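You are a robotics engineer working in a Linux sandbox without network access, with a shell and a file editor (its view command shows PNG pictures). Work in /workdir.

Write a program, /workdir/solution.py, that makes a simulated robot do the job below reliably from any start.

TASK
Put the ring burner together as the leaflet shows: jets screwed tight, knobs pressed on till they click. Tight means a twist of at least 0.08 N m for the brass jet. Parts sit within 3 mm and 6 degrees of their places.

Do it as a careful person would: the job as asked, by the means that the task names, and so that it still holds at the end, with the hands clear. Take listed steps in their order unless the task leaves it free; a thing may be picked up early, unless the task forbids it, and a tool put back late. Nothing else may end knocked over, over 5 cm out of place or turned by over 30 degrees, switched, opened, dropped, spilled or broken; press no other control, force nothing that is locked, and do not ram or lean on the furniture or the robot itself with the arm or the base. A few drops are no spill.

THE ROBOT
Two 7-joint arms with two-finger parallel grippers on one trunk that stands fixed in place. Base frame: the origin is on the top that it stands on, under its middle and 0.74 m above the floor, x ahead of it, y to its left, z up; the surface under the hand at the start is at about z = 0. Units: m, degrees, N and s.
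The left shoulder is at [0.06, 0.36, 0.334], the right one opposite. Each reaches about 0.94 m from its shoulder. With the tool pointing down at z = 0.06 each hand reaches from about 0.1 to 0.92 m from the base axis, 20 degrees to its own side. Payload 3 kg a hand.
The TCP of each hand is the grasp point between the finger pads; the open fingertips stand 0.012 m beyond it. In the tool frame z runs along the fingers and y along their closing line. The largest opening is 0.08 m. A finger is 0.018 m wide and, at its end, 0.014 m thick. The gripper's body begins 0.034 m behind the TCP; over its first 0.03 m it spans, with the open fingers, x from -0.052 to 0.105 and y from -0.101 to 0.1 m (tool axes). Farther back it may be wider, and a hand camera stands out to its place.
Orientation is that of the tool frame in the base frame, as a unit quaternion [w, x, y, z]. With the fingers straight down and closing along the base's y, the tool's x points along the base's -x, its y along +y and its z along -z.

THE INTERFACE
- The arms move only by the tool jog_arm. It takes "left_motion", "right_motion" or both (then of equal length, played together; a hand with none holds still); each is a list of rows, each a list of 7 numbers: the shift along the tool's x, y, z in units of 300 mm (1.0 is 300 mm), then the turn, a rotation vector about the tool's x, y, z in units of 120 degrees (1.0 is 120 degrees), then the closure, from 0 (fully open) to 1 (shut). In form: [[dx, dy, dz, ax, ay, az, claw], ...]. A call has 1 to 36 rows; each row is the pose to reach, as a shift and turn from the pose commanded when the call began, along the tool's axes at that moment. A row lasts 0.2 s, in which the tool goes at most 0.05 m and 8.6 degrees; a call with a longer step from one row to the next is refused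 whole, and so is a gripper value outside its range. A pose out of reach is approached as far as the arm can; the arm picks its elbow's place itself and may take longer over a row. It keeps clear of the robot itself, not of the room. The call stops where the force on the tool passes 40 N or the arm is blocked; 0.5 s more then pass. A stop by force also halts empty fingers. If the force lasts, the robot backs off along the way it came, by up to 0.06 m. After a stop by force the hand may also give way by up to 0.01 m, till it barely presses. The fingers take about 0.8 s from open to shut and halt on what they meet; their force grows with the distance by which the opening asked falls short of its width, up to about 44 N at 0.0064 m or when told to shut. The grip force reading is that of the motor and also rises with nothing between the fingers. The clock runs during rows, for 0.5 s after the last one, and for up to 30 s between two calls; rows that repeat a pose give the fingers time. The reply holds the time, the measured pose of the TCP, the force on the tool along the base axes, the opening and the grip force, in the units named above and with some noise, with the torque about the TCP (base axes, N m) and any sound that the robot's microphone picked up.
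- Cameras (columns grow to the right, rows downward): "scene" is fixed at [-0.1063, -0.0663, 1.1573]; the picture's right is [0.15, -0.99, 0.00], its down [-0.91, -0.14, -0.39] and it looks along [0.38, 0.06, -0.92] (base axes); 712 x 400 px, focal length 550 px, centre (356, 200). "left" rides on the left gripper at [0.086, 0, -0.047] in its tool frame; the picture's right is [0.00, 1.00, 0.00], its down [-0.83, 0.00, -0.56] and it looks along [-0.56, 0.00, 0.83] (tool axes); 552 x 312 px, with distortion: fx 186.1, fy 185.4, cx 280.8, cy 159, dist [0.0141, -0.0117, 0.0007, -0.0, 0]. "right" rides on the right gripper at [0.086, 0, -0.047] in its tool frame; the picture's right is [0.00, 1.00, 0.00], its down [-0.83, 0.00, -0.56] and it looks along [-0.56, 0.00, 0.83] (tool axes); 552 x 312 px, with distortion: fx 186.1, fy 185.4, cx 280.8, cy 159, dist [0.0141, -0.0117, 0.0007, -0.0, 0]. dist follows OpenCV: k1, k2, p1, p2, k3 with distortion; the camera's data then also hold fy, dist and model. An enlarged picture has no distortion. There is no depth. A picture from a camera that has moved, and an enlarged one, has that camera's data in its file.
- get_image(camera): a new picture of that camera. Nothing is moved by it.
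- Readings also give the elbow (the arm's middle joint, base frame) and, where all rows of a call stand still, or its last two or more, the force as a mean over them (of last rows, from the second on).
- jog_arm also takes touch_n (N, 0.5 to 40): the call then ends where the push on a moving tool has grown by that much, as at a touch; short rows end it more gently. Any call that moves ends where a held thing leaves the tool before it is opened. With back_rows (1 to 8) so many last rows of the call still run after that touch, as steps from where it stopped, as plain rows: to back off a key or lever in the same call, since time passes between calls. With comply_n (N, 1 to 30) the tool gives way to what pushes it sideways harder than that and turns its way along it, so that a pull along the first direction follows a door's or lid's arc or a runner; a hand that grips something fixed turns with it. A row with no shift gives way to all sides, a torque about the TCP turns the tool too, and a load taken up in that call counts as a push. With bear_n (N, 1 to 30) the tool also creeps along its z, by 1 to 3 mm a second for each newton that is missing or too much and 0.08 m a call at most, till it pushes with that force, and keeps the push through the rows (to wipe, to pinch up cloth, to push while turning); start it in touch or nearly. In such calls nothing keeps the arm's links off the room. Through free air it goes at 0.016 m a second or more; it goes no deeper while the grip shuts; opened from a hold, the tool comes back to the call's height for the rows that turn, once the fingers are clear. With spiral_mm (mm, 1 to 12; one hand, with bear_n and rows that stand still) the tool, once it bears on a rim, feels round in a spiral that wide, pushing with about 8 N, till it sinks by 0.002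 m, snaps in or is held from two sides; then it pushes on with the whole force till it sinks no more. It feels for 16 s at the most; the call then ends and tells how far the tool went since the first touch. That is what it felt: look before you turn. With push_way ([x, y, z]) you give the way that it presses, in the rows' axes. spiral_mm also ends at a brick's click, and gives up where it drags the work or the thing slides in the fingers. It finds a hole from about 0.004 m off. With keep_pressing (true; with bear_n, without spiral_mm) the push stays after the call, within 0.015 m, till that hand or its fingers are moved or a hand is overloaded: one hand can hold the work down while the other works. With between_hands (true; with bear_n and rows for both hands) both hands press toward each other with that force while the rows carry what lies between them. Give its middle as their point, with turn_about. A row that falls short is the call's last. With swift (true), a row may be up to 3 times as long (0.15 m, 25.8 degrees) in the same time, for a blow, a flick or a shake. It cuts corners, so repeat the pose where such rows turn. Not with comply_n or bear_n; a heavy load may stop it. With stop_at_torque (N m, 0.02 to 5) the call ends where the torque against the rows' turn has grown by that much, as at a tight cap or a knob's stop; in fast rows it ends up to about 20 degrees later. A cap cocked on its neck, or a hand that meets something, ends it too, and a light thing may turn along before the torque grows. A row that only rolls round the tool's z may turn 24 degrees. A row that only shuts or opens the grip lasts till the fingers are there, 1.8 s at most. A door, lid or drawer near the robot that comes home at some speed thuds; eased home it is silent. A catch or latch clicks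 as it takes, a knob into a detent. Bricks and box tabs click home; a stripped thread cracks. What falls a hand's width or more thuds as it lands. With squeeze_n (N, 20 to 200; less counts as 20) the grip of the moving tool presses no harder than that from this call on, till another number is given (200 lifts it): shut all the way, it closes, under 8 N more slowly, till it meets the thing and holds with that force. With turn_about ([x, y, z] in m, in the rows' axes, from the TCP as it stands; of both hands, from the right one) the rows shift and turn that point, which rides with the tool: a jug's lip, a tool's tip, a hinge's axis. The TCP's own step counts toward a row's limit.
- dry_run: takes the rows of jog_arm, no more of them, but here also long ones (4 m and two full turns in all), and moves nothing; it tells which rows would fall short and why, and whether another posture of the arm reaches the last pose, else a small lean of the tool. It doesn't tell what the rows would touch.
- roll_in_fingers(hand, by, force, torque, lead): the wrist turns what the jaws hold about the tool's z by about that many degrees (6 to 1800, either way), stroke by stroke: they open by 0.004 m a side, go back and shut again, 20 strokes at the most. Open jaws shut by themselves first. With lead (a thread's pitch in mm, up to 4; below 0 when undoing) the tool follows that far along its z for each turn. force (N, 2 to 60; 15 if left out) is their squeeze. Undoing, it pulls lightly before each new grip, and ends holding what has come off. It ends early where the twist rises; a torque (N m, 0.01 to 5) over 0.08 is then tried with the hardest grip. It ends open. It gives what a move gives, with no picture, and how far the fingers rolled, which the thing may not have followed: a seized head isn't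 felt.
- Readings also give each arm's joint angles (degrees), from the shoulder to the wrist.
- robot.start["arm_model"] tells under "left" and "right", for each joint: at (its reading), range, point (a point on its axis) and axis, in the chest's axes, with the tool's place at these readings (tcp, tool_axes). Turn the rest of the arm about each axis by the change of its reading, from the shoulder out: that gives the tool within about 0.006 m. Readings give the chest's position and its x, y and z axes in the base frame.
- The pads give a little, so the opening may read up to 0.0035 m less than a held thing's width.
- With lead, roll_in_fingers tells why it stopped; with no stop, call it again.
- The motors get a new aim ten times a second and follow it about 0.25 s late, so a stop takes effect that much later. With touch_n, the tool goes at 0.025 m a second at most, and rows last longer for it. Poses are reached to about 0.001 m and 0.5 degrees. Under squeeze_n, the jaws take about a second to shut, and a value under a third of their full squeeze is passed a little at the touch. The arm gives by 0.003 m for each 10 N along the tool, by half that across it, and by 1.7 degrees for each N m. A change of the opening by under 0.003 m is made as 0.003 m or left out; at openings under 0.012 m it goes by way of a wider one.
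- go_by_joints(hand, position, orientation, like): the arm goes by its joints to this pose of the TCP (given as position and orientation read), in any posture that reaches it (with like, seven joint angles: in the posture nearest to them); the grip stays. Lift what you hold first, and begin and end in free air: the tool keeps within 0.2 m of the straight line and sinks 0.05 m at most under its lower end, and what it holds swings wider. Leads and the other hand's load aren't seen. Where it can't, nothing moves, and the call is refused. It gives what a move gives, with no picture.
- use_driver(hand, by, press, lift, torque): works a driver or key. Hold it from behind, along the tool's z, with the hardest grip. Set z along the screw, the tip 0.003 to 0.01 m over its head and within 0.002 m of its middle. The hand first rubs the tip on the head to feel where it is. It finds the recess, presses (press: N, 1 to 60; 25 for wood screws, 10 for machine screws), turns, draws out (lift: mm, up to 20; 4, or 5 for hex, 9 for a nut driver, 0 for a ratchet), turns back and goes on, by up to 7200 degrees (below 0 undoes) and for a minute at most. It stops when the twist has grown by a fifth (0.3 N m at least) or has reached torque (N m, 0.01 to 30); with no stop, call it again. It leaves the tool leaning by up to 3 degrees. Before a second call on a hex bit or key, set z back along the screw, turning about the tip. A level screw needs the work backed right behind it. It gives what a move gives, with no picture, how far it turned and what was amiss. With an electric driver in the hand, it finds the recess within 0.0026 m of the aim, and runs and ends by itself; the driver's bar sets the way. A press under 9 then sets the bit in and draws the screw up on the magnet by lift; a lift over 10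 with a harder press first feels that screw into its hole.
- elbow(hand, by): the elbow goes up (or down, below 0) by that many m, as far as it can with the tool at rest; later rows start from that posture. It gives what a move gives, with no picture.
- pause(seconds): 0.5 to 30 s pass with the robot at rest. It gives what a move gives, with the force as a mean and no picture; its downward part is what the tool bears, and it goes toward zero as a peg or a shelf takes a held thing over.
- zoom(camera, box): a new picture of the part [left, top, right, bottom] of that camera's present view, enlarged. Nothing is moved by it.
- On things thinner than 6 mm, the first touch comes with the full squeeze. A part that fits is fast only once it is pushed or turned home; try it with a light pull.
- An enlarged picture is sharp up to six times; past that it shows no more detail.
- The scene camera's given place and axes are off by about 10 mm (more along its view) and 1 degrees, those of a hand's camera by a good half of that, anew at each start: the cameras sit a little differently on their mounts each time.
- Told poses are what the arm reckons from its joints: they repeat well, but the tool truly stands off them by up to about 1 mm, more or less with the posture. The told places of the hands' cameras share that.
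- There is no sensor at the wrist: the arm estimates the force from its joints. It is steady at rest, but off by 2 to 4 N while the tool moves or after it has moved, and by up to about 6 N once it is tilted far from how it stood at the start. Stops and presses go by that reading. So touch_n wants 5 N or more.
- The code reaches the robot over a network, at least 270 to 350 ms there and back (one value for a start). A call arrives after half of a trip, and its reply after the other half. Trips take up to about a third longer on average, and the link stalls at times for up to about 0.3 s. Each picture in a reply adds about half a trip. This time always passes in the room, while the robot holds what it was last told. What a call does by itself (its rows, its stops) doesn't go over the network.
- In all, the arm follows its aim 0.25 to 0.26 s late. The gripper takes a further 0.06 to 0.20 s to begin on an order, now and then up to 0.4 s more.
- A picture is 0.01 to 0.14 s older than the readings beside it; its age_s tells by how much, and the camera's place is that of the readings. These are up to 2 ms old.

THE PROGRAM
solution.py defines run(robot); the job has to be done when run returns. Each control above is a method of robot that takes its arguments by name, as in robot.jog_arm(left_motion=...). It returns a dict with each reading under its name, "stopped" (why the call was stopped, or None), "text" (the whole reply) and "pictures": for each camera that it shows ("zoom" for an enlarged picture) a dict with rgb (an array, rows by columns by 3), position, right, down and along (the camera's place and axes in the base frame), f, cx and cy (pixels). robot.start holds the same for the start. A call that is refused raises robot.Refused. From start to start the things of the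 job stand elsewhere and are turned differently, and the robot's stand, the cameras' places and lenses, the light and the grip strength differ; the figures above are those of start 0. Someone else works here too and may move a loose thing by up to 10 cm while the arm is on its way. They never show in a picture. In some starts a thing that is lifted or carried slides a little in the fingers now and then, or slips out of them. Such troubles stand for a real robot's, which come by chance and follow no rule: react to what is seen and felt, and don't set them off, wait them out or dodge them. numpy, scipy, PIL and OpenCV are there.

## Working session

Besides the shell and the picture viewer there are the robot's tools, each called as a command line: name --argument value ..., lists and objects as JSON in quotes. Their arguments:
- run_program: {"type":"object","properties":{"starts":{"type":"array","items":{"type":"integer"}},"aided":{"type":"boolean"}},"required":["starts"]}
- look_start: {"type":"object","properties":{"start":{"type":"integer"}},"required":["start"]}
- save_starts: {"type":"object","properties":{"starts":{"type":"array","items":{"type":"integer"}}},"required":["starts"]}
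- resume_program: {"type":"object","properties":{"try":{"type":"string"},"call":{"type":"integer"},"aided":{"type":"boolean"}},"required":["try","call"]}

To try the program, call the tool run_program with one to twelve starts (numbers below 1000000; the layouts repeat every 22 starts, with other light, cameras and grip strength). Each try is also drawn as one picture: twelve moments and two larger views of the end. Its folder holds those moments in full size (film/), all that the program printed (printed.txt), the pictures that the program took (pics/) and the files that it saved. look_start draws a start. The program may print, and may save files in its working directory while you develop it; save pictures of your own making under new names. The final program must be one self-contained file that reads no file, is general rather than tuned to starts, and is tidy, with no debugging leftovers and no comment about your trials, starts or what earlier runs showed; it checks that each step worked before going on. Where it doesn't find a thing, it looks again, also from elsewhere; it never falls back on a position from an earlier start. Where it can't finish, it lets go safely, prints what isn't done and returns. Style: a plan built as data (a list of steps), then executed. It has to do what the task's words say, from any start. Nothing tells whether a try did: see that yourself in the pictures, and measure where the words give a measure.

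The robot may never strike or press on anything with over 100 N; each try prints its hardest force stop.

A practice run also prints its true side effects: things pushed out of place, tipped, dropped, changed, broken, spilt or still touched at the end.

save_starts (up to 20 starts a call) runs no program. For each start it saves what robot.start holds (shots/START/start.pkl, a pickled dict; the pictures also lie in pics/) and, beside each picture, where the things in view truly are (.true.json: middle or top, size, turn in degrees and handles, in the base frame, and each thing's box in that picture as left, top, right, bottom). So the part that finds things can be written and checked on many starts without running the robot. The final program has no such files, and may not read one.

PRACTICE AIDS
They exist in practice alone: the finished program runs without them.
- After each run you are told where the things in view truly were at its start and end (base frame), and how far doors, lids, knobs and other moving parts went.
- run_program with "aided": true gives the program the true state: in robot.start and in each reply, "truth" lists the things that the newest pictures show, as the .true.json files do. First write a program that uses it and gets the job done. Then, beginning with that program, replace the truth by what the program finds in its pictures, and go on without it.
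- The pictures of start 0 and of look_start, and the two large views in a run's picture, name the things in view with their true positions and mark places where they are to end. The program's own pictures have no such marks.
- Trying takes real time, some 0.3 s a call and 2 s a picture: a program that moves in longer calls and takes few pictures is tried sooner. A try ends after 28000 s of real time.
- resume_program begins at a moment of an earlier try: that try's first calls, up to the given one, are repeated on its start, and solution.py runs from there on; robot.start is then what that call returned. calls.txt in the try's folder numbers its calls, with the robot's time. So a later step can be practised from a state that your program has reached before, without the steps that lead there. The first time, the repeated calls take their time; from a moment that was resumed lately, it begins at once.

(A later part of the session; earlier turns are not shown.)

run_program --starts '[58,55,65,45,50,53,44,46,52,60,64,47]' --aided true

```text
start 58: the program ran to its end; ended at 2060 s after 854 calls; force stops 0; side effects: none; picture: runs/020_start58/film.png
truly, at the start (base frame, m): burner frame middle [0.362, -0.235, 0.041], turned -90.0 degrees; mixing tube middle [0.154, 0.078, 0.032], turned 85.0 degrees; copper air collar middle [0.128, -0.14, 0.009], turned -21.0 degrees; mixing tube middle [0.231, 0.059, 0.042], turned 23.0 degrees; copper air collar middle [0.145, 0.171, 0.009], turned -160.0 degrees; mixing tube middle [0.161, -0.026, 0.032], turned 166.0 degrees; copper air collar middle [0.217, 0.212, 0.017], turned 167.0 degrees; burner ring middle [0.433, 0.1, 0.019], turned -90.0 degrees; centre burner cup middle [0.295, -0.045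, 0.019], turned -90.0 degrees; brass flame ring middle [0.421, -0.687, 0.017], turned -95.0 degrees; brass flame cap middle [0.441, -0.047, 0.019], turned -168.0 degrees; pan support middle [0.27, -0.5, 0.056], turned 0.0 degrees; pan support middle [0.27, -0.548, 0.056], turned 0.0 degrees; pan support middle [0.27, -0.596, 0.056], turned 0.0 degrees; pan support middle [0.27, -0.644, 0.056], turned 0.0 degrees; brass jet middle [0.351, -0.407, 0.018], turned -96.0 degrees
truly, at the end (base frame, m): burner frame middle [0.362, -0.235, 0.041], turned -90.0 degrees; burner ring middle [0.382, -0.235, 0.094], turned -90.0 degrees; brass flame ring middle [0.382, -0.235, 0.105], turned 97.0 degrees; brass flame cap middle [0.382, -0.235, 0.106], turned 27.0 degrees; pan support middle [0.445, -0.299, 0.091], turned -45.0 degrees; pan support middle [0.445, -0.171, 0.091], turned 45.0 degrees; pan support middle [0.315, -0.17, 0.091], turned 135.0 degrees; pan support middle [0.316, -0.3, 0.091], turned -135.0 degrees; brass jet middle [0.38, -0.235, 0.05], turned 28.0 degrees; brass jet middle [0.38, -0.167, 0.05], turned 39.0 degrees; red valve knob middle [0.238, -0.269, 0.057], turned 129.0 degrees; red valve knob middle [0.173, -0.286, 0.016], turned 175.0 degrees; white work board middle [0.36, -0.235, 0.016], turned -90.0 degrees
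The middle jet is in place.
The right jet is in place.
The left jet is in place.
The middle tube is in place.
The right tube is in place.
The left tube is in place.
The middle collar is in place.
The right collar is in place.
The left collar is in place.
The cup is in place.
The burner ring is in place.
The flame ring is in place.
The flame cap is in place.
The pan support 1 is in place.
The pan support 2 is in place.
The pan support 3 is in place.
The pan support 4 is in place.
The right knob is in place.
The left knob needs another go: the left arm did not arrive (out of reach).
The left knob needs another go: the left arm did not arrive (out of reach).
The left knob needs another go: the fingers can't get at a knob.
The left knob needs another go: the left arm did not arrive (out of reach).
The left knob needs another go: the left arm did not arrive (out of reach).
The left knob needs another go: the fingers can't get at a knob.
The left knob needs another go: the left arm did not arrive (out of reach).
The left knob needs another go: the left arm can't reach the knob.
The left knob needs another go: the left arm did not arrive (out of reach).
The left knob needs another go: the left arm did not arrive (out of reach).
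The left knob needs another go: the fingers can't get at a knob.
The left knob needs another go: the fingers did not get round the knob.
GIVEN UP left knob the left knob could not be fitted
Not done: left knob.
real 4932 cpu 722 sim 2059 calls 854

start 55: the program ran to its end; ended at 2638 s after 1234 calls; force stops 0; side effects: none; picture: runs/020_start55/film.png
truly, at the start (base frame, m): burner frame middle [0.362, -0.235, 0.041], turned -90.0 degrees; mixing tube middle [0.296, 0.108, 0.042], turned -174.0 degrees; copper air collar middle [0.144, 0.144, 0.009], turned -165.0 degrees; mixing tube middle [0.213, 0.149, 0.042], turned -140.0 degrees; copper air collar middle [0.161, -0.092, 0.009], turned -16.0 degrees; mixing tube middle [0.229, 0.044, 0.042], turned -138.0 degrees; copper air collar middle [0.13, 0.056, 0.009], turned 90.0 degrees; burner ring middle [0.481, 0.181, 0.019], turned 73.0 degrees; centre burner cup middle [0.236, -0.062, 0.019], turned 6.0 degrees; brass flame ring middle [0.47, -0.616, 0.018], turned -40.0 degrees; brass flame cap middle [0.49, -0.045, 0.019], turned -90.0 degrees; pan support middle [0.27, -0.5, 0.056], turned 0.0 degrees; pan support middle [0.27, -0.548, 0.056], turned 0.0 degrees; pan support middle [0.27, -0.596, 0.056], turned 0.0 degrees; pan support middle [0.27, -0.644, 0.056], turned 0.0 degrees; brass jet middle [0.39, -0.42, 0.022], turned -90.0 degrees
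truly, at the end (base frame, m): burner frame middle [0.362, -0.235, 0.041], turned -90.0 degrees; burner ring middle [0.381, -0.236, 0.094], turned 90.0 degrees; brass flame ring middle [0.381, -0.236, 0.105], turned 50.0 degrees; brass flame cap middle [0.381, -0.236, 0.106], turned -132.0 degrees; pan support middle [0.446, -0.3, 0.091], turned -45.0 degrees; pan support middle [0.257, -0.539, 0.015], turned 78.0 degrees; pan support middle [0.315, -0.3, 0.091], turned -135.0 degrees; brass jet middle [0.38, -0.303, 0.05], turned -22.0 degrees; red valve knob middle [0.237, -0.201, 0.057], turned 129.0 degrees; red valve knob middle [0.237, -0.269, 0.057], turned -36.0 degrees; white work board middle [0.36, -0.235, 0.016], turned -90.0 degrees; burner leaflet middle [0.633, -0.235, 0.133], turned -90.0 degrees
The middle jet is in place.
The right jet is in place.
The left jet is in place.
The middle tube is in place.
The right tube needs another go: the tube slipped out of the fingers.
The right tube is in place.
The left tube is in place.
The middle collar is in place.
The right collar is in place.
The left collar is in place.
The cup is in place.
The burner ring is in place.
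The flame ring is in place.
The flame cap is in place.
The pan support 1 is in place.
The pan support 2 is in place.
The pan support 3 needs another go: the pan support slipped out of the fingers.
The pan support 3 is in place.
The pan support 4 needs another go: the pan support is not where it was.
The pan support 4 needs another go: the fingers can't get at a pan support.
The pan support 4 needs another go: the fingers can't get at that pan support.
The pan support 4 needs another go: the fingers can't get at a pan support.
The pan support 4 needs another go: the pan support is not where it was.
The pan support 4 needs another go: the fingers can't get at a pan support.
The pan support 4 needs another go: the fingers can't get at that pan support.
The pan support 4 needs another go: the fingers can't get at a pan support.
The pan support 4 needs another go: the fingers can't get at a pan support.
The pan support 4 needs another go: the fingers can't get at a pan support.
The pan support 4 needs another go: the fingers can't get at a pan support.
The pan support 4 needs another go: the fingers can't get at a pan support.
GIVEN UP pan support 4 the pan support 4 could not be fitted
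The right knob is in place.
The left knob is in place.
Not done: pan support 4.
real 4402 cpu 723 sim 2638 calls 1234

start 65: the program ran to its end; ended at 1604 s after 731 calls; force stops 0; side effects: none; picture: runs/020_start65/film.png
truly, at the start (base frame, m): burner frame middle [0.361, -0.085, 0.041], turned -90.0 degrees; mixing tube middle [0.13, 0.179, 0.032], turned -19.0 degrees; copper air collar middle [0.207, 0.34, 0.019], turned 139.0 degrees; mixing tube middle [0.298, 0.232, 0.042], turned -90.0 degrees; copper air collar middle [0.18, 0.245, 0.016], turned -9.0 degrees; mixing tube middle [0.163, 0.054, 0.032], turned -11.0 degrees; copper air collar middle [0.199, 0.161, 0.019], turned 68.0 degrees; burner ring middle [0.433, 0.25, 0.019], turned -90.0 degrees; centre burner cup middle [0.295, 0.105, 0.019], turned -90.0 degrees; brass flame ring middle [0.436, -0.446, 0.018], turned -20.0 degrees; brass flame cap middle [0.376, 0.107, 0.019], turned -16.0 degrees; pan support middle [0.269, -0.35, 0.056], turned 0.0 degrees; pan support middle [0.269, -0.398, 0.056], turned 0.0 degrees; pan support middle [0.269, -0.446, 0.056], turned 0.0 degrees; pan support middle [0.269, -0.494, 0.056], turned 0.0 degrees; brass jet middle [0.492, -0.259, 0.018], turned -142.0 degrees
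truly, at the end (base frame, m): burner frame middle [0.362, -0.085, 0.041], turned -90.0 degrees; copper air collar middle [0.38, -0.016, 0.043], turned 34.0 degrees; burner ring middle [0.38, -0.085, 0.094], turned -90.0 degrees; centre burner cup middle [0.38, -0.085, 0.094], turned -119.0 degrees; brass flame ring middle [0.381, -0.085, 0.105], turned 25.0 degrees; brass flame cap middle [0.381, -0.085, 0.106], turned -150.0 degrees; pan support middle [0.316, -0.15, 0.091], turned -135.0 degrees; pan support middle [0.316, -0.02, 0.091], turned 135.0 degrees; pan support middle [0.445, -0.02, 0.091], turned 45.0 degrees; pan support middle [0.445, -0.15, 0.091], turned -45.0 degrees; brass jet middle [0.38, -0.017, 0.05], turned -47.0 degrees; red valve knob middle [0.237, -0.119, 0.057], turned 11.0 degrees; red valve knob middle [0.237, -0.051, 0.057], turned 156.0 degrees; white work board middle [0.36, -0.085, 0.016], turned -90.0 degrees; burner leaflet middle [0.633, -0.085, 0.133], turned -90.0 degrees
The middle jet is in place.
The right jet needs another go: the fingers did not get round the jet.
The right jet is in place.
The left jet is in place.
The middle tube is in place.
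The right tube is in place.
The left tube is in place.
The middle collar is in place.
The right collar is in place.
The left collar is in place.
The cup is in place.
The burner ring is in place.
The flame ring is in place.
The flame cap is in place.
The pan support 1 is in place.
The pan support 2 is in place.
The pan support 3 is in place.
The pan support 4 is in place.
The right knob is in place.
The left knob is in place.
The burner is put together.
real 2698 cpu 263 sim 1604 calls 731

start 45: the program ran to its end; ended at 1528 s after 687 calls; force stops 0; side effects: none; picture: runs/020_start45/film.png
truly, at the start (base frame, m): burner frame middle [0.362, -0.135, 0.041], turned -90.0 degrees; mixing tube middle [0.154, 0.209, 0.032], turned 74.0 degrees; copper air collar middle [0.259, 0.25, 0.019], turned 86.0 degrees; mixing tube middle [0.22, 0.04, 0.042], turned -83.0 degrees; copper air collar middle [0.126, 0.026, 0.009], turned -132.0 degrees; mixing tube middle [0.235, 0.167, 0.042], turned 172.0 degrees; copper air collar middle [0.148, 0.124, 0.009], turned -68.0 degrees; burner ring middle [0.452, 0.304, 0.019], turned -89.0 degrees; centre burner cup middle [0.305, 0.093, 0.019], turned -94.0 degrees; brass flame ring middle [0.503, -0.501, 0.018], turned -64.0 degrees; brass flame cap middle [0.49, 0.055, 0.019], turned -90.0 degrees; pan support middle [0.27, -0.4, 0.056], turned 0.0 degrees; pan support middle [0.27, -0.448, 0.056], turned 0.0 degrees; pan support middle [0.27, -0.496, 0.056], turned 0.0 degrees; pan support middle [0.27, -0.544, 0.056], turned 0.0 degrees; brass jet middle [0.371, -0.297, 0.019], turned -124.0 degrees
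truly, at the end (base frame, m): burner frame middle [0.361, -0.135, 0.041], turned -90.0 degrees; copper air collar middle [0.381, -0.203, 0.043], turned 27.0 degrees; mixing tube middle [0.379, -0.135, 0.062], turned -128.0 degrees; mixing tube middle [0.381, -0.203, 0.062], turned 127.0 degrees; copper air collar middle [0.379, -0.136, 0.043], turned -128.0 degrees; burner ring middle [0.38, -0.135, 0.094], turned 90.0 degrees; brass flame ring middle [0.379, -0.135, 0.105], turned -4.0 degrees; brass flame cap middle [0.38, -0.133, 0.106], turned -15.0 degrees; pan support middle [0.316, -0.2, 0.091], turned -135.0 degrees; pan support middle [0.445, -0.07, 0.091], turned 45.0 degrees; pan support middle [0.445, -0.2, 0.091], turned -45.0 degrees; red valve knob middle [0.237, -0.101, 0.057], turned -141.0 degrees; red valve knob middle [0.237, -0.169, 0.057], turned -15.0 degrees; white work board middle [0.36, -0.135, 0.016], turned -90.0 degrees; burner leaflet middle [0.633, -0.135, 0.133], turned -90.0 degrees
The middle jet is in place.
The right jet is in place.
The left jet is in place.
The middle tube is in place.
The right tube is in place.
The left tube is in place.
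The middle collar is in place.
The right collar is in place.
The left collar is in place.
The cup is in place.
The burner ring is in place.
The flame ring is in place.
The flame cap is in place.
The pan support 1 is in place.
The pan support 2 is in place.
The pan support 3 is in place.
The pan support 4 is in place.
The right knob is in place.
The left knob needs another go: the left arm did not arrive (out of reach).
The left knob is in place.
The burner is put together.
real 2685 cpu 230 sim 1528 calls 687

start 50: the program ran to its end; ended at 5722 s after 2651 calls; force stops 0; side effects: bn tube1 on the floor; picture: runs/020_start50/film.png
truly, at the start (base frame, m): burner frame middle [0.361, -0.035, 0.041], turned -90.0 degrees; mixing tube middle [0.202, 0.289, 0.042], turned -114.0 degrees; copper air collar middle [0.298, 0.375, 0.019], turned -81.0 degrees; mixing tube middle [0.149, 0.183, 0.019], turned -124.0 degrees; copper air collar middle [0.125, 0.146, 0.009], turned -88.0 degrees; mixing tube middle [0.284, 0.268, 0.042], turned 153.0 degrees; copper air collar middle [0.131, -0.007, 0.009], turned 156.0 degrees; burner ring middle [0.518, 0.335, 0.019], turned -110.0 degrees; centre burner cup middle [0.295, 0.155, 0.019], turned -90.0 degrees; brass flame ring middle [0.476, -0.432, 0.018], turned -104.0 degrees; brass flame cap middle [0.49, 0.155, 0.019], turned -90.0 degrees; pan support middle [0.269, -0.3, 0.056], turned 0.0 degrees; pan support middle [0.269, -0.348, 0.056], turned 0.0 degrees; pan support middle [0.269, -0.396, 0.056], turned 0.0 degrees; pan support middle [0.269, -0.444, 0.056], turned 0.0 degrees; brass jet middle [0.485, -0.255, 0.018], turned 176.0 degrees
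truly, at the end (base frame, m): burner frame middle [0.362, -0.035, 0.041], turned -90.0 degrees; mixing tube middle [0.38, -0.104, 0.062], turned -174.0 degrees; copper air collar middle [0.381, -0.104, 0.043], turned -110.0 degrees; copper air collar middle [0.381, -0.035, 0.043], turned -108.0 degrees; mixing tube middle [0.381, -0.035, 0.062], turned 126.0 degrees; burner ring middle [0.38, -0.035, 0.079], turned -91.0 degrees; centre burner cup middle [0.381, -0.034, 0.094], turned -119.0 degrees; brass flame ring middle [0.476, -0.432, 0.018], turned -104.0 degrees; brass flame cap middle [0.49, 0.155, 0.019], turned -90.0 degrees; pan support middle [0.269, -0.3, 0.056], turned 0.0 degrees; pan support middle [0.269, -0.348, 0.056], turned 0.0 degrees; pan support middle [0.269, -0.396, 0.056], turned 0.0 degrees; pan support middle [0.269, -0.444, 0.056], turned 0.0 degrees; brass jet middle [0.38, -0.103, 0.05], turned -31.0 degrees; brass jet middle [0.38, 0.033, 0.05], turned 67.0 degrees; brass jet middle [0.38, -0.035, 0.05], turned -38.0 degrees
The middle jet is in place.
The right jet is in place.
The left jet is in place.
The middle tube is in place.
The right tube is in place.
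The left tube needs another go: the tube slipped out of the fingers.
The left tube needs another go: no tube was found.
The left tube needs another go: no tube was found.
The left tube needs another go: no tube was found.
The left tube needs another go: no tube was found.
The left tube needs another go: no tube was found.
The left tube needs another go: no tube was found.
The left tube needs another go: no tube was found.
The left tube needs another go: no tube was found.
The left tube needs another go: no tube was found.
The left tube needs another go: no tube was found.
The left tube needs another go: no tube was found.
GIVEN UP left tube the left tube could not be fitted
The middle collar is in place.
The right collar is in place.
The left collar is in place.
The cup is in place.
The burner ring needs another go: the burner ring does not sit right.
The burner ring needs another go: the burner ring is not where it was.
The burner ring needs another go: no burner ring was found.
The burner ring needs another go: no burner ring was found.
The burner ring needs another go: no burner ring was found.
The burner ring needs another go: no burner ring was found.
The burner ring needs another go: no burner ring was found.
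The burner ring needs another go: no burner ring was found.
The burner ring needs another go: no burner ring was found.
The burner ring needs another go: no burner ring was found.
The burner ring needs another go: no burner ring was found.
The burner ring needs another go: no burner ring was found.
GIVEN UP burner ring the burner ring could not be fitted
Stopped: dev time limit.
Not done: left tube, burner ring, flame ring, flame cap, pan support 1, pan support 2, pan support 3, pan support 4, right knob, left knob.
real 9613 cpu 3478 sim 5719 calls 2651

start 53: the program ran to its end; ended at 6097 s after 2905 calls; force stops 0; side effects: bn tube1 on the floor; picture: runs/020_start53/film.png
truly, at the start (base frame, m): burner frame middle [0.361, -0.035, 0.041], turned -90.0 degrees; mixing tube middle [0.263, 0.374, 0.042], turned -55.0 degrees; copper air collar middle [0.187, 0.395, 0.015], turned 130.0 degrees; mixing tube middle [0.139, 0.188, 0.019], turned 97.0 degrees; copper air collar middle [0.277, 0.268, 0.019], turned -91.0 degrees; mixing tube middle [0.261, 0.189, 0.042], turned 93.0 degrees; copper air collar middle [0.148, -0.038, 0.009], turned 137.0 degrees; burner ring middle [0.478, 0.342, 0.019], turned 12.0 degrees; centre burner cup middle [0.154, 0.057, 0.009], turned -105.0 degrees; brass flame ring middle [0.499, -0.379, 0.018], turned 96.0 degrees; brass flame cap middle [0.413, 0.16, 0.019], turned -165.0 degrees; pan support middle [0.269, -0.3, 0.056], turned 0.0 degrees; pan support middle [0.269, -0.348, 0.056], turned 0.0 degrees; pan support middle [0.269, -0.396, 0.056], turned 0.0 degrees; pan support middle [0.269, -0.444, 0.056], turned 0.0 degrees; brass jet middle [0.394, -0.204, 0.018], turned -119.0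 degrees
truly, at the end (base frame, m): burner frame middle [0.361, -0.035, 0.041], turned -90.0 degrees; mixing tube middle [0.379, -0.103, 0.062], turned -116.0 degrees; copper air collar middle [0.382, 0.033, 0.039], turned 129.0 degrees; copper air collar middle [0.38, -0.036, 0.043], turned -121.0 degrees; mixing tube middle [0.38, -0.036, 0.062], turned 42.0 degrees; burner ring middle [0.38, -0.033, 0.078], turned 89.0 degrees; centre burner cup middle [0.381, -0.036, 0.094], turned -165.0 degrees; brass flame ring middle [0.499, -0.379, 0.018], turned 96.0 degrees; brass flame cap middle [0.413, 0.16, 0.019], turned -165.0 degrees; pan support middle [0.269, -0.3, 0.056], turned 0.0 degrees; pan support middle [0.269, -0.348, 0.056], turned 0.0 degrees; pan support middle [0.269, -0.396, 0.056], turned 0.0 degrees; pan support middle [0.269, -0.444, 0.056], turned 0.0 degrees; brass jet middle [0.38, -0.103, 0.05], turned 6.0 degrees; brass jet middle [0.38, 0.033, 0.05], turned 13.0 degrees; brass jet middle [0.38, -0.035, 0.05], turned 102.0 degrees
The middle jet is in place.
The right jet needs another go: the jet slipped out of the fingers.
The right jet is in place.
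The left jet is in place.
The middle tube needs another go: the tube slipped out of the fingers.
The middle tube is in place.
The right tube is in place.
The left tube needs another go: the tube slipped out of the fingers.
The left tube needs another go: no tube was found.
The left tube needs another go: no tube was found.
The left tube needs another go: no tube was found.
The left tube needs another go: no tube was found.
The left tube needs another go: no tube was found.
The left tube needs another go: no tube was found.
The left tube needs another go: no tube was found.
The left tube needs another go: no tube was found.
The left tube needs another go: no tube was found.
The left tube needs another go: no tube was found.
The left tube needs another go: no tube was found.
GIVEN UP left tube the left tube could not be fitted
The middle collar is in place.
The right collar is in place.
The left collar is in place.
The cup is in place.
The burner ring needs another go: the burner ring does not sit right.
The burner ring needs another go: the burner ring is not where it was.
The burner ring needs another go: no burner ring was found.
The burner ring needs another go: no burner ring was found.
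The burner ring needs another go: no burner ring was found.
The burner ring needs another go: no burner ring was found.
The burner ring needs another go: no burner ring was found.
The burner ring needs another go: no burner ring was found.
The burner ring needs another go: no burner ring was found.
The burner ring needs another go: no burner ring was found.
The burner ring needs another go: no burner ring was found.
The burner ring needs another go: no burner ring was found.
GIVEN UP burner ring the burner ring could not be fitted
Stopped: dev time limit.
Not done: left tube, burner ring, flame ring, flame cap, pan support 1, pan support 2, pan support 3, pan support 4, right knob, left knob.
real 11242 cpu 4749 sim 6095 calls 2905

start 44: the program ran to its end; ended at 3641 s after 1819 calls; force stops 0; side effects: none; picture: runs/020_start44/film.png
truly, at the start (base frame, m): burner frame middle [0.362, -0.035, 0.041], turned -90.0 degrees; mixing tube middle [0.205, 0.257, 0.027], turned -107.0 degrees; copper air collar middle [0.201, 0.4, 0.016], turned 0.0 degrees; mixing tube middle [0.143, 0.118, 0.032], turned 144.0 degrees; copper air collar middle [0.266, 0.278, 0.019], turned -71.0 degrees; mixing tube middle [0.142, -0.047, 0.032], turned -132.0 degrees; copper air collar middle [0.293, 0.411, 0.017], turned 157.0 degrees; burner ring middle [0.504, 0.364, 0.019], turned -53.0 degrees; centre burner cup middle [0.205, 0.2, 0.019], turned 161.0 degrees; brass flame ring middle [0.521, -0.396, 0.018], turned -88.0 degrees; brass flame cap middle [0.396, 0.175, 0.019], turned 54.0 degrees; pan support middle [0.27, -0.3, 0.056], turned 0.0 degrees; pan support middle [0.27, -0.348, 0.056], turned 0.0 degrees; pan support middle [0.27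, -0.396, 0.056], turned 0.0 degrees; pan support middle [0.27, -0.444, 0.056], turned 0.0 degrees; brass jet middle [0.39, -0.22, 0.022], turned -90.0 degrees
truly, at the end (base frame, m): burner frame middle [0.362, -0.035, 0.041], turned -90.0 degrees; mixing tube middle [0.381, 0.033, 0.062], turned -168.0 degrees; copper air collar middle [0.381, 0.032, 0.043], turned -38.0 degrees; copper air collar middle [0.379, -0.035, 0.043], turned -101.0 degrees; mixing tube middle [0.38, -0.104, 0.062], turned -159.0 degrees; copper air collar middle [0.381, -0.103, 0.043], turned -39.0 degrees; burner ring middle [0.381, -0.035, 0.094], turned -91.0 degrees; centre burner cup middle [0.379, -0.034, 0.094], turned 117.0 degrees; brass flame ring middle [0.382, -0.035, 0.105], turned -10.0 degrees; brass flame cap middle [0.38, -0.034, 0.106], turned -50.0 degrees; pan support middle [0.315, -0.1, 0.091], turned -135.0 degrees; pan support middle [0.316, 0.03, 0.091], turned 135.0 degrees; pan support middle [0.445, 0.029, 0.091], turned 45.0 degrees; pan support middle [0.445, -0.1, 0.091], turned -45.0 degrees; brass jet middle [0.523, -0.159, 0.018], turned -137.0 degrees; red valve knob middle [0.237, -0.069, 0.057], turned 125.0 degrees
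The middle jet is in place.
The right jet is in place.
The left jet needs another go: the jet slipped out of the fingers.
The left jet needs another go: the fingers can't get at that jet.
The left jet needs another go: the fingers can't get at a jet.
The left jet needs another go: no jet was found.
The left jet needs another go: the jet is not where it was.
The left jet needs another go: the fingers can't get at that jet.
The left jet needs another go: the fingers can't get at a jet.
The left jet needs another go: no jet was found.
The left jet needs another go: no jet was found.
The left jet needs another go: no jet was found.
The left jet needs another go: no jet was found.
The left jet needs another go: no jet was found.
GIVEN UP left jet the left jet could not be fitted
The middle tube is in place.
The right tube needs another go: the tube slipped out of the fingers.
The right tube is in place.
The left tube is in place.
The middle collar is in place.
The right collar is in place.
The left collar needs another go: the collar slipped out of the fingers.
The left collar is in place.
The cup is in place.
The burner ring is in place.
The flame ring is in place.
The flame cap is in place.
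The pan support 1 is in place.
The pan support 2 is in place.
The pan support 3 needs another go: the pan support slipped out of the fingers.
The pan support 3 is in place.
The pan support 4 is in place.
The right knob is in place.
The left knob is in place.
Not done: left jet.
real 6728 cpu 1704 sim 3641 calls 1819

start 46: the program ran to its end; ended at 2126 s after 936 calls; force stops 0; side effects: none; picture: runs/020_start46/film.png
truly, at the start (base frame, m): burner frame middle [0.362, -0.235, 0.041], turned -90.0 degrees; mixing tube middle [0.153, 0.111, 0.032], turned -179.0 degrees; copper air collar middle [0.237, 0.219, 0.015], turned 3.0 degrees; mixing tube middle [0.213, 0.0, 0.042], turned -69.0 degrees; copper air collar middle [0.142, 0.005, 0.009], turned -133.0 degrees; mixing tube middle [0.166, -0.077, 0.032], turned 35.0 degrees; copper air collar middle [0.177, -0.247, 0.015], turned -6.0 degrees; burner ring middle [0.495, 0.115, 0.019], turned -2.0 degrees; centre burner cup middle [0.311, -0.049, 0.019], turned -86.0 degrees; brass flame ring middle [0.44, -0.61, 0.018], turned -105.0 degrees; brass flame cap middle [0.49, -0.045, 0.019], turned -90.0 degrees; pan support middle [0.27, -0.5, 0.056], turned 0.0 degrees; pan support middle [0.27, -0.548, 0.056], turned 0.0 degrees; pan support middle [0.27, -0.596, 0.056], turned 0.0 degrees; pan support middle [0.27, -0.644, 0.056], turned 0.0 degrees; brass jet middle [0.39, -0.42, 0.022], turned -90.0 degrees
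truly, at the end (base frame, m): burner frame middle [0.362, -0.235, 0.041], turned -90.0 degrees; burner ring middle [0.379, -0.236, 0.094], turned -90.0 degrees; brass flame ring middle [0.38, -0.236, 0.105], turned 0.0 degrees; brass flame cap middle [0.38, -0.236, 0.106], turned -180.0 degrees; pan support middle [0.445, -0.299, 0.091], turned -45.0 degrees; pan support middle [0.445, -0.17, 0.091], turned 46.0 degrees; brass jet middle [0.38, -0.167, 0.05], turned -85.0 degrees; red valve knob middle [0.237, -0.269, 0.057], turned 144.0 degrees; red valve knob middle [0.237, -0.201, 0.057], turned -105.0 degrees; white work board middle [0.36, -0.235, 0.016], turned -90.0 degrees; burner leaflet middle [0.633, -0.235, 0.133], turned -90.0 degrees
The middle jet is in place.
The right jet needs another go: the jet slipped out of the fingers.
The right jet needs another go: the jet slipped out of the fingers.
The right jet is in place.
The left jet is in place.
The middle tube is in place.
The right tube is in place.
The left tube is in place.
The middle collar is in place.
The right collar is in place.
The left collar is in place.
The cup is in place.
The burner ring is in place.
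The flame ring is in place.
The flame cap is in place.
The pan support 1 is in place.
The pan support 2 is in place.
The pan support 3 needs another go: the pan support slipped out of the fingers.
The pan support 3 is in place.
The pan support 4 is in place.
The right knob is in place.
The left knob is in place.
The burner is put together.
real 3756 cpu 518 sim 2126 calls 936

start 52: the program ran to its end; ended at 1570 s after 696 calls; force stops 0; side effects: none; picture: runs/020_start52/film.png
truly, at the start (base frame, m): burner frame middle [0.362, -0.135, 0.041], turned -90.0 degrees; mixing tube middle [0.325, 0.25, 0.042], turned -123.0 degrees; mixing tube middle [0.243, 0.195, 0.042], turned -131.0 degrees; copper air collar middle [0.171, -0.067, 0.014], turned -7.0 degrees; mixing tube middle [0.16, 0.135, 0.032], turned 106.0 degrees; copper air collar middle [0.152, 0.047, 0.009], turned 23.0 degrees; burner ring middle [0.523, 0.213, 0.019], turned -3.0 degrees; centre burner cup middle [0.25, 0.086, 0.019], turned -39.0 degrees; brass flame ring middle [0.429, -0.587, 0.017], turned -8.0 degrees; brass flame cap middle [0.49, 0.055, 0.019], turned -90.0 degrees; pan support middle [0.27, -0.4, 0.056], turned 0.0 degrees; pan support middle [0.27, -0.448, 0.056], turned 0.0 degrees; pan support middle [0.27, -0.496, 0.056], turned 0.0 degrees; pan support middle [0.27, -0.544, 0.056], turned 0.0 degrees; brass jet middle [0.442, -0.298, 0.018], turned 138.0 degrees; brass jet middle [0.333, -0.332, 0.018], turned -17.0 degrees
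truly, at the end (base frame, m): burner frame middle [0.362, -0.135, 0.041], turned -90.0 degrees; burner ring middle [0.381, -0.135, 0.094], turned -89.0 degrees; centre burner cup middle [0.381, -0.136, 0.094], turned -55.0 degrees; brass flame ring middle [0.38, -0.134, 0.105], turned 92.0 degrees; brass flame cap middle [0.381, -0.135, 0.106], turned -119.0 degrees; pan support middle [0.445, -0.199, 0.091], turned -45.0 degrees; pan support middle [0.315, -0.2, 0.091], turned -135.0 degrees; brass jet middle [0.38, -0.203, 0.05], turned -19.0 degrees; red valve knob middle [0.237, -0.101, 0.057], turned 9.0 degrees; red valve knob middle [0.237, -0.169, 0.057], turned -128.0 degrees; white work board middle [0.36, -0.135, 0.016], turned -90.0 degrees; burner leaflet middle [0.633, -0.135, 0.133], turned -90.0 degrees
The middle jet is in place.
The right jet is in place.
The left jet is in place.
The middle tube is in place.
The right tube is in place.
The left tube is in place.
The middle collar is in place.
The right collar is in place.
The left collar is in place.
The cup is in place.
The burner ring is in place.
The flame ring is in place.
The flame cap is in place.
The pan support 1 is in place.
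The pan support 2 is in place.
The pan support 3 is in place.
The pan support 4 is in place.
The right knob is in place.
The left knob is in place.
The burner is put together.
real 2708 cpu 261 sim 1569 calls 696

start 60: the program ran to its end; ended at 1597 s after 737 calls; force stops 0; side effects: none; picture: runs/020_start60/film.png
truly, at the start (base frame, m): burner frame middle [0.362, -0.135, 0.041], turned -90.0 degrees; mixing tube middle [0.301, 0.129, 0.042], turned 71.0 degrees; copper air collar middle [0.24, 0.219, 0.019], turned 160.0 degrees; mixing tube middle [0.166, 0.287, 0.032], turned -75.0 degrees; copper air collar middle [0.128, 0.112, 0.009], turned 174.0 degrees; mixing tube middle [0.13, 0.199, 0.032], turned -133.0 degrees; copper air collar middle [0.14, 0.005, 0.009], turned -41.0 degrees; burner ring middle [0.433, 0.2, 0.019], turned -90.0 degrees; centre burner cup middle [0.147, -0.188, 0.009], turned -133.0 degrees; brass flame ring middle [0.509, -0.494, 0.018], turned -52.0 degrees; brass flame cap middle [0.475, 0.064, 0.019], turned -7.0 degrees; pan support middle [0.27, -0.4, 0.056], turned 0.0 degrees; pan support middle [0.27, -0.448, 0.056], turned 0.0 degrees; pan support middle [0.27, -0.496, 0.056], turned 0.0 degrees; pan support middle [0.27, -0.544, 0.056], turned 0.0 degrees; brass jet middle [0.405, -0.33, 0.019], turned -141.0 degrees
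truly, at the end (base frame, m): burner frame middle [0.362, -0.135, 0.041], turned -90.0 degrees; burner ring middle [0.381, -0.135, 0.094], turned 90.0 degrees; brass flame ring middle [0.381, -0.136, 0.105], turned 8.0 degrees; brass flame cap middle [0.381, -0.136, 0.106], turned -7.0 degrees; pan support middle [0.315, -0.2, 0.091], turned -135.0 degrees; pan support middle [0.445, -0.07, 0.091], turned 45.0 degrees; pan support middle [0.445, -0.199, 0.091], turned -45.0 degrees; brass jet middle [0.38, -0.135, 0.05], turned 0.0 degrees; brass jet middle [0.38, -0.203, 0.05], turned -112.0 degrees; brass jet middle [0.38, -0.067, 0.05], turned 128.0 degrees; red valve knob middle [0.237, -0.169, 0.057], turned 33.0 degrees; red valve knob middle [0.237, -0.101, 0.057], turned -153.0 degrees; white work board middle [0.36, -0.135, 0.016], turned -90.0 degrees; burner leaflet middle [0.633, -0.135, 0.133], turned -90.0 degrees
The middle jet is in place.
The right jet is in place.
The left jet needs another go: the fingers can't get at a jet.
The left jet is in place.
The middle tube is in place.
The right tube is in place.
The left tube is in place.
The middle collar is in place.
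The right collar is in place.
The left collar is in place.
The cup is in place.
The burner ring is in place.
The flame ring is in place.
The flame cap is in place.
The pan support 1 is in place.
The pan support 2 is in place.
The pan support 3 is in place.
The pan support 4 is in place.
The right knob is in place.
The left knob is in place.
The burner is put together.
real 2818 cpu 306 sim 1597 calls 737

start 64: the program ran to its end; ended at 1747 s after 771 calls; force stops 0; side effects: none; picture: runs/020_start64/film.png
truly, at the start (base frame, m): burner frame middle [0.361, -0.035, 0.041], turned -90.0 degrees; mixing tube middle [0.287, 0.374, 0.042], turned -104.0 degrees; copper air collar middle [0.171, 0.415, 0.014], turned -83.0 degrees; mixing tube middle [0.298, 0.282, 0.042], turned -90.0 degrees; copper air collar middle [0.198, 0.281, 0.019], turned 147.0 degrees; mixing tube middle [0.216, 0.144, 0.042], turned 72.0 degrees; copper air collar middle [0.295, 0.133, 0.019], turned -96.0 degrees; burner ring middle [0.462, 0.349, 0.019], turned -170.0 degrees; centre burner cup middle [0.134, 0.11, 0.009], turned 0.0 degrees; brass flame ring middle [0.486, -0.415, 0.018], turned -5.0 degrees; brass flame cap middle [0.429, 0.142, 0.019], turned -24.0 degrees; pan support middle [0.269, -0.3, 0.056], turned 0.0 degrees; pan support middle [0.269, -0.348, 0.056], turned 0.0 degrees; pan support middle [0.269, -0.396, 0.056], turned 0.0 degrees; pan support middle [0.269, -0.444, 0.056], turned 0.0 degrees; brass jet middle [0.515, -0.185, 0.018], turned -1.0 degrees
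truly, at the end (base frame, m): burner frame middle [0.361, -0.035, 0.041], turned -90.0 degrees; copper air collar middle [0.382, 0.032, 0.043], turned -142.0 degrees; mixing tube middle [0.381, -0.103, 0.062], turned -120.0 degrees; copper air collar middle [0.381, -0.104, 0.043], turned 87.0 degrees; mixing tube middle [0.381, -0.036, 0.062], turned 57.0 degrees; copper air collar middle [0.381, -0.036, 0.043], turned -126.0 degrees; burner ring middle [0.381, -0.036, 0.094], turned 90.0 degrees; centre burner cup middle [0.38, -0.035, 0.094], turned -60.0 degrees; brass flame ring middle [0.381, -0.036, 0.105], turned 55.0 degrees; brass flame cap middle [0.38, -0.036, 0.106], turned -144.0 degrees; pan support middle [0.315, -0.1, 0.091], turned -135.0 degrees; pan support middle [0.315, 0.03, 0.091], turned 135.0 degrees; pan support middle [0.444, -0.1, 0.091], turned -44.0 degrees; pan support middle [0.445, 0.03, 0.091], turned 45.0 degrees; brass jet middle [0.38, -0.103, 0.05], turned 100.0 degrees; red valve knob middle [0.237, -0.001, 0.057], turned 126.0 degrees
The middle jet is in place.
The right jet is in place.
The left jet is in place.
The middle tube is in place.
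The right tube is in place.
The left tube is in place.
The middle collar is in place.
The right collar is in place.
The left collar is in place.
The cup is in place.
The burner ring is in place.
The flame ring is in place.
The flame cap is in place.
The pan support 1 is in place.
The pan support 2 is in place.
The pan support 3 is in place.
The pan support 4 is in place.
The right knob is in place.
The left knob is in place.
The burner is put together.
real 3152 cpu 306 sim 1747 calls 771

start 47: the program ran to its end; ended at 2273 s after 1051 calls; force stops 0; side effects: none; picture: runs/020_start47/film.png
truly, at the start (base frame, m): burner frame middle [0.362, -0.135, 0.041], turned -90.0 degrees; mixing tube middle [0.301, 0.154, 0.042], turned 97.0 degrees; copper air collar middle [0.134, 0.154, 0.009], turned -112.0 degrees; mixing tube middle [0.129, 0.009, 0.032], turned 120.0 degrees; copper air collar middle [0.32, 0.271, 0.019], turned 98.0 degrees; mixing tube middle [0.142, 0.235, 0.032], turned 33.0 degrees; copper air collar middle [0.218, 0.297, 0.019], turned 81.0 degrees; burner ring middle [0.456, 0.247, 0.019], turned 4.0 degrees; centre burner cup middle [0.295, 0.055, 0.019], turned -90.0 degrees; brass flame ring middle [0.495, -0.545, 0.017], turned 18.0 degrees; brass flame cap middle [0.392, 0.053, 0.019], turned -180.0 degrees; pan support middle [0.27, -0.4, 0.056], turned 0.0 degrees; pan support middle [0.27, -0.448, 0.056], turned 0.0 degrees; pan support middle [0.27, -0.496, 0.056], turned 0.0 degrees; pan support middle [0.27, -0.544, 0.056], turned 0.0 degrees; brass jet middle [0.327, -0.349, 0.018], turned 68.0 degrees
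truly, at the end (base frame, m): burner frame middle [0.362, -0.135, 0.041], turned -90.0 degrees; copper air collar middle [0.379, -0.136, 0.043], turned -47.0 degrees; burner ring middle [0.381, -0.135, 0.094], turned 90.0 degrees; centre burner cup middle [0.379, -0.134, 0.094], turned -122.0 degrees; brass flame ring middle [0.381, -0.136, 0.105], turned 79.0 degrees; brass flame cap middle [0.38, -0.134, 0.106], turned -179.0 degrees; pan support middle [0.316, -0.2, 0.091], turned -135.0 degrees; pan support middle [0.445, -0.2, 0.091], turned -45.0 degrees; pan support middle [0.315, -0.07, 0.091], turned 135.0 degrees; pan support middle [0.445, -0.07, 0.091], turned 45.0 degrees; brass jet middle [0.38, -0.203, 0.05], turned -109.0 degrees; red valve knob middle [0.237, -0.101, 0.057], turned 152.0 degrees; red valve knob middle [0.237, -0.169, 0.057], turned 8.0 degrees; white work board middle [0.36, -0.135, 0.016], turned -90.0 degrees; burner leaflet middle [0.633, -0.135, 0.133], turned -90.0 degrees
The middle jet is in place.
The right jet needs another go: the jet slipped out of the fingers.
The right jet is in place.
The left jet is in place.
The middle tube is in place.
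The right tube is in place.
The left tube is in place.
The middle collar is in place.
The right collar is in place.
The left collar is in place.
The cup needs another go: the cup slipped out of the fingers.
The cup is in place.
The burner ring needs another go: the burner ring slipped out of the fingers.
The burner ring is in place.
The flame ring is in place.
The flame cap is in place.
The pan support 1 is in place.
The pan support 2 needs another go: the pan support slipped out of the fingers.
The pan support 2 is in place.
The pan support 3 is in place.
The pan support 4 is in place.
The right knob is in place.
The left knob is in place.
The burner is put together.
real 3878 cpu 533 sim 2273 calls 1051
```

```bash
cd /workdir
for s in 44 46 47 50 53 55; do echo "== $s"; grep -n -B3 "! the .* slipped" runs/020_start$s/log.txt | grep -v "! the\|^--\|cpu" | grep "\. " | cut -c1-200 | sed 's/  */ /g' | awk '{print}' | grep -B1 "left the tool\|g[0-9]\.[0-9] \|g0" | cut -c1-210; done
```

```text
== 44
199- 184 512.3 . jog_ r 1 (504.1 -202.1 24.5) t15 F [-1, 1, 0] g15.8 
200- 185 514.5 . jog_ r 6 (504.0 -202.2 59.5) t15 F [-1, 1, 0] g0.0 stopped in row 6 (right hand): the held thing left the tool; the commanded pose is now the measured one stopped in row 6 (right 
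--
610-1014 2117.9 . jog_ r 1 (141.1 -46.6 41.6) t0 F [-1, 1, 0] g34.1 
611-1015 2119.9 . jog_ r 6 (141.3 -47.0 76.4) t0 F [-2, 1, -1] g11.8 stopped in row 6 (right hand): the held thing left the tool; the commanded pose is now the measured one stopped in row 6 (right 
--
871-1280 2628.8 . jog_ r 1 (278.2 241.5 27.2) t0 F [0, 1, -1] g42.8 
872-1281 2630.9 . jog_ r 6 (278.1 241.5 62.4) t0 F [0, 0, -2] g11.5 stopped in row 6 (right hand): the held thing left the tool; the commanded pose is now the measured one stopped in row 6 (right h
1205-1595 3205.6 . jog_ l 11 {'touch_n': 10} (292.5 -395.8 88.3) t1 F [1, -1, -1] g20.1 
1206-1596 3207.1 . jog_ l 1 (293.0 -396.0 88.1) t0 F [-1, -1, 0] g9.9 
1207-1597 3208.9 . jog_ l 6 (293.0 -396.6 122.6) t0 F [0, -1, -2] g0.0 stopped in row 6 (left hand): the held thing left the tool; the commanded pose is now the measured one stopped in row 6 (left 
== 46
128- 136 351.0 . jog_ r 6 (441.6 -440.9 59.1) t0 F [1, 1, -2] g15.8 
129- 137 353.1 . jog_ r 7 (441.6 -441.1 181.4) t1 F [0, 1, -1] g0.0 stopped in row 7 (right hand): the held thing left the tool; the commanded pose is now the measured one heard: thud stopped in r
--
188- 201 489.5 . jog_ r 6 (402.6 -405.2 60.6) t0 F [0, 1, -1] g16.0 
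189- 202 491.5 . jog_ r 7 (402.0 -405.0 171.5) t0 F [0, 1, -1] g0.0 stopped in row 6 (right hand): the held thing left the tool; the commanded pose is now the measured one heard: thud stopped in r
863- 716 1655.6 . jog_ r 11 {'touch_n': 10} (292.1 -549.0 89.6) t15 F [0, 1, 1] g20.0 
864- 717 1657.0 . jog_ r 1 (292.3 -548.8 89.8) t15 F [1, 2, 0] g9.9 
865- 718 1658.9 . jog_ r 6 (292.2 -548.6 124.7) t14 F [0, 2, -2] g0.0 stopped in row 6 (right hand): the held thing left the tool; the commanded pose is now the measured one stopped in row 6 (right
== 47
144- 147 382.3 . go_b r (344.8 -302.3 189.5) t34 F [-2, -2, -1] g15.5 q7,-12,-4,154,13,70,-164 off1 
145- 148 383.9 . jog_ r 10 (345.4 -302.3 137.1) t34 F [-2, -2, 0] g0.0 stopped in row 5 (right hand): the held thing left the tool; the commanded pose is now the measured one heard: thud stopped 
--
624- 545 1314.6 . jog_ r 6 (294.3 55.9 58.7) t0 F [-1, 0, -1] g54.6 
625- 546 1316.9 . jog_ r 7 (294.5 55.9 184.9) t0 F [-2, -1, 0] g33.5 stopped in row 7 (right hand): the held thing left the tool; the commanded pose is now the measured one heard: thud stopped in r
--
693- 618 1453.4 . jog_ r 6 (493.0 190.5 62.1) t1 F [-2, 0, -5] g44.5 
694- 619 1455.5 . jog_ r 7 (492.3 189.1 171.1) t1 F [-2, -1, -1] g0.0 stopped in row 6 (right hand): the held thing left the tool; the commanded pose is now the measured one stopped in row 6 (right
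893- 813 1798.5 . jog_ r 7 (291.5 -543.3 250.8) t14 F [-2, 0, -3] g10.0 
895- 814 1802.3 . go_b r (393.6 -367.3 303.0) t15 F [-2, -1, 0] g0.0 q5,-38,-13,158,8,59,-95 off183 stopped (right hand): the held thing left the tool; the commanded pose is now the measured one h
== 50
428- 352 928.1 . jog_ r 1 (377.8 222.0 51.5) t1 F [-1, 0, 2] g35.6 
429- 353 930.0 . jog_ r 6 (377.7 221.8 85.1) t1 F [-1, 1, -2] g26.7 stopped in row 6 (right hand): the held thing left the tool; the commanded pose is now the measured one stopped in row 6 (right 
== 53
166- 163 405.0 . jog_ r 1 (389.2 -220.2 27.0) t35 F [-1, 2, 1] g15.9 
167- 164 407.1 . jog_ r 6 (389.5 -219.9 61.9) t35 F [-1, 2, 1] g0.0 stopped in row 6 (right hand): the held thing left the tool; the commanded pose is now the measured one stopped in row 6 (right 
--
342- 314 837.3 . jog_ r 6 (259.8 187.9 86.3) t1 F [-1, 0, -2] g35.6 
343- 315 839.6 . jog_ r 7 (259.5 187.3 213.3) t1 F [-1, 1, 0] g0.0 stopped in row 7 (right hand): the held thing left the tool; the commanded pose is now the measured one heard: thud stopped in ro
--
501- 584 1361.1 . jog_ r 6 (146.3 168.0 64.3) t3 F [0, 1, 0] g34.1 
502- 585 1363.4 . jog_ r 7 (147.1 167.9 199.3) t3 F [-2, 2, 0] g0.0 stopped in row 7 (right hand): the held thing left the tool; the commanded pose is now the measured one heard: thud, thud stopped
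== 55
280- 247 684.5 . jog_ r 6 (228.3 45.5 86.3) t1 F [0, 2, -1] g35.5 
281- 248 686.8 . jog_ r 7 (227.7 46.3 213.3) t1 F [1, 1, -1] g0.0 stopped in row 7 (right hand): the held thing left the tool; the commanded pose is now the measured one heard: thud stopped in row
--
785- 639 1404.4 . jog_ r 6 (290.1 -545.9 122.8) t15 F [2, 0, -3] g10.1 
786- 640 1405.9 . jog_ r 7 (290.7 -546.4 198.0) t15 F [2, 0, -1] g0.0 stopped in row 4 (right hand): the held thing left the tool; the commanded pose is now the measured one stopped in row 4 (right
```

```bash
cd /workdir && W=170 ./lg 020 50 350 358 | cut -c1-200; echo; W=170 ./lg 020 53 578 590; ls runs/020_start53/film | head -20; grep -n "truly\|floor" runs/020_start53/printed.txt | head -3; ls runs/020_start53
```

```text
351 926.3 . jog_ r 12 {'touch_n': 10} (378.3 222.3 51.3) t1 F [0, 1, 2] g45.1 
352 928.1 . jog_ r 1 (377.8 222.0 51.5) t1 F [-1, 0, 2] g35.6 
353 930.0 . jog_ r 6 (377.7 221.8 85.1) t1 F [-1, 1, -2] g26.7 stopped in row 6 (right hand): the held thing left the tool; the commanded pose is now the measured one sto
353 930.0 ! the tube slipped out of the fingers
353 930.0 < cpu fit_part 28
353 930.0 > fit_part left tube
353 930.0 > take_stock
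354 931.8 . jog_ r 5 (378.1 222.3 183.1) t1 F [-1, 1, -1] g26.5 
355 934.6 . go_b r (470.9 -80.6 210.0) t13 F [-1, 1, -1] g26.5 q46,6,-10,129,-8,56,-19 off2 
356 936.7 . go_b r (549.3 -513.2 296.5) t7 F [0, 1, -2] g26.5 q28,-5,-43,128,-12,56,-9 off1 
357 938.8 . go_b r (251.2 -837.8 291.8) t2 F [0, 1, 0] g26.5 q12,-17,-78,128,-17,56,1 off1 
358 940.1 . jog_ l 1 (252.5 838.1 292.6) t2 F [-2, 0, 1] g79.4 

579 1347.9 = spot (169.2 192.4 22.3) t93.2 err (-0.5 -1.3 1.6) true tilt 94
579 1347.9 > grasp
580 1354.1 . jog_ r 1 (143.9 168.0 84.6) t3 F [-1, 2, 1] g79.7 
582 1357.4 . jog_ r 11 {'touch_n': 10} (146.0 168.0 29.7) t3 F [-1, 0, 2] g79.7 
583 1359.1 . jog_ r 1 (145.9 168.0 30.0) t3 F [-1, 0, 2] g34.1 
584 1361.1 . jog_ r 6 (146.3 168.0 64.3) t3 F [0, 1, 0] g34.1 
585 1363.4 . jog_ r 7 (147.1 167.9 199.3) t3 F [-2, 2, 0] g0.0 stopped in row 7 (right hand): the held thing left the tool; the commanded pose is now the measured one hea
585 1363.4 ! the tube slipped out of the fingers
585 1363.4 < cpu fit_part 167
585 1363.4 > fit_part left tube
585 1363.4 > take_stock
586 1366.6 . go_b r (592.0 -307.0 300.6) t10 F [-1, 1, 0] g0.0 q32,-4,-24,129,-12,48,38 off4 heard: thud, thud, thud
587 1369.2 . go_b r (251.1 -837.3 292.7) t2 F [-1, 2, 2] g0.0 q10,-14,-76,128,-14,56,-1 off2 
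588 1372.6 . go_b l (311.9 599.6 292.0) t15 F [0, 1, -1] g79.8 q-40,-26,1,150,-9,68,-35 off2 
00_0s.png
01_71s.png
02_199s.png
03_400s.png
04_920s.png
05_1445s.png
06_2006s.png
07_2786s.png
08_3828s.png
09_4495s.png
10_5279s.png
11_6097s.png
calls.txt
film
film.png
log.txt
pics
printed.txt
solution.py
views.pkl
```

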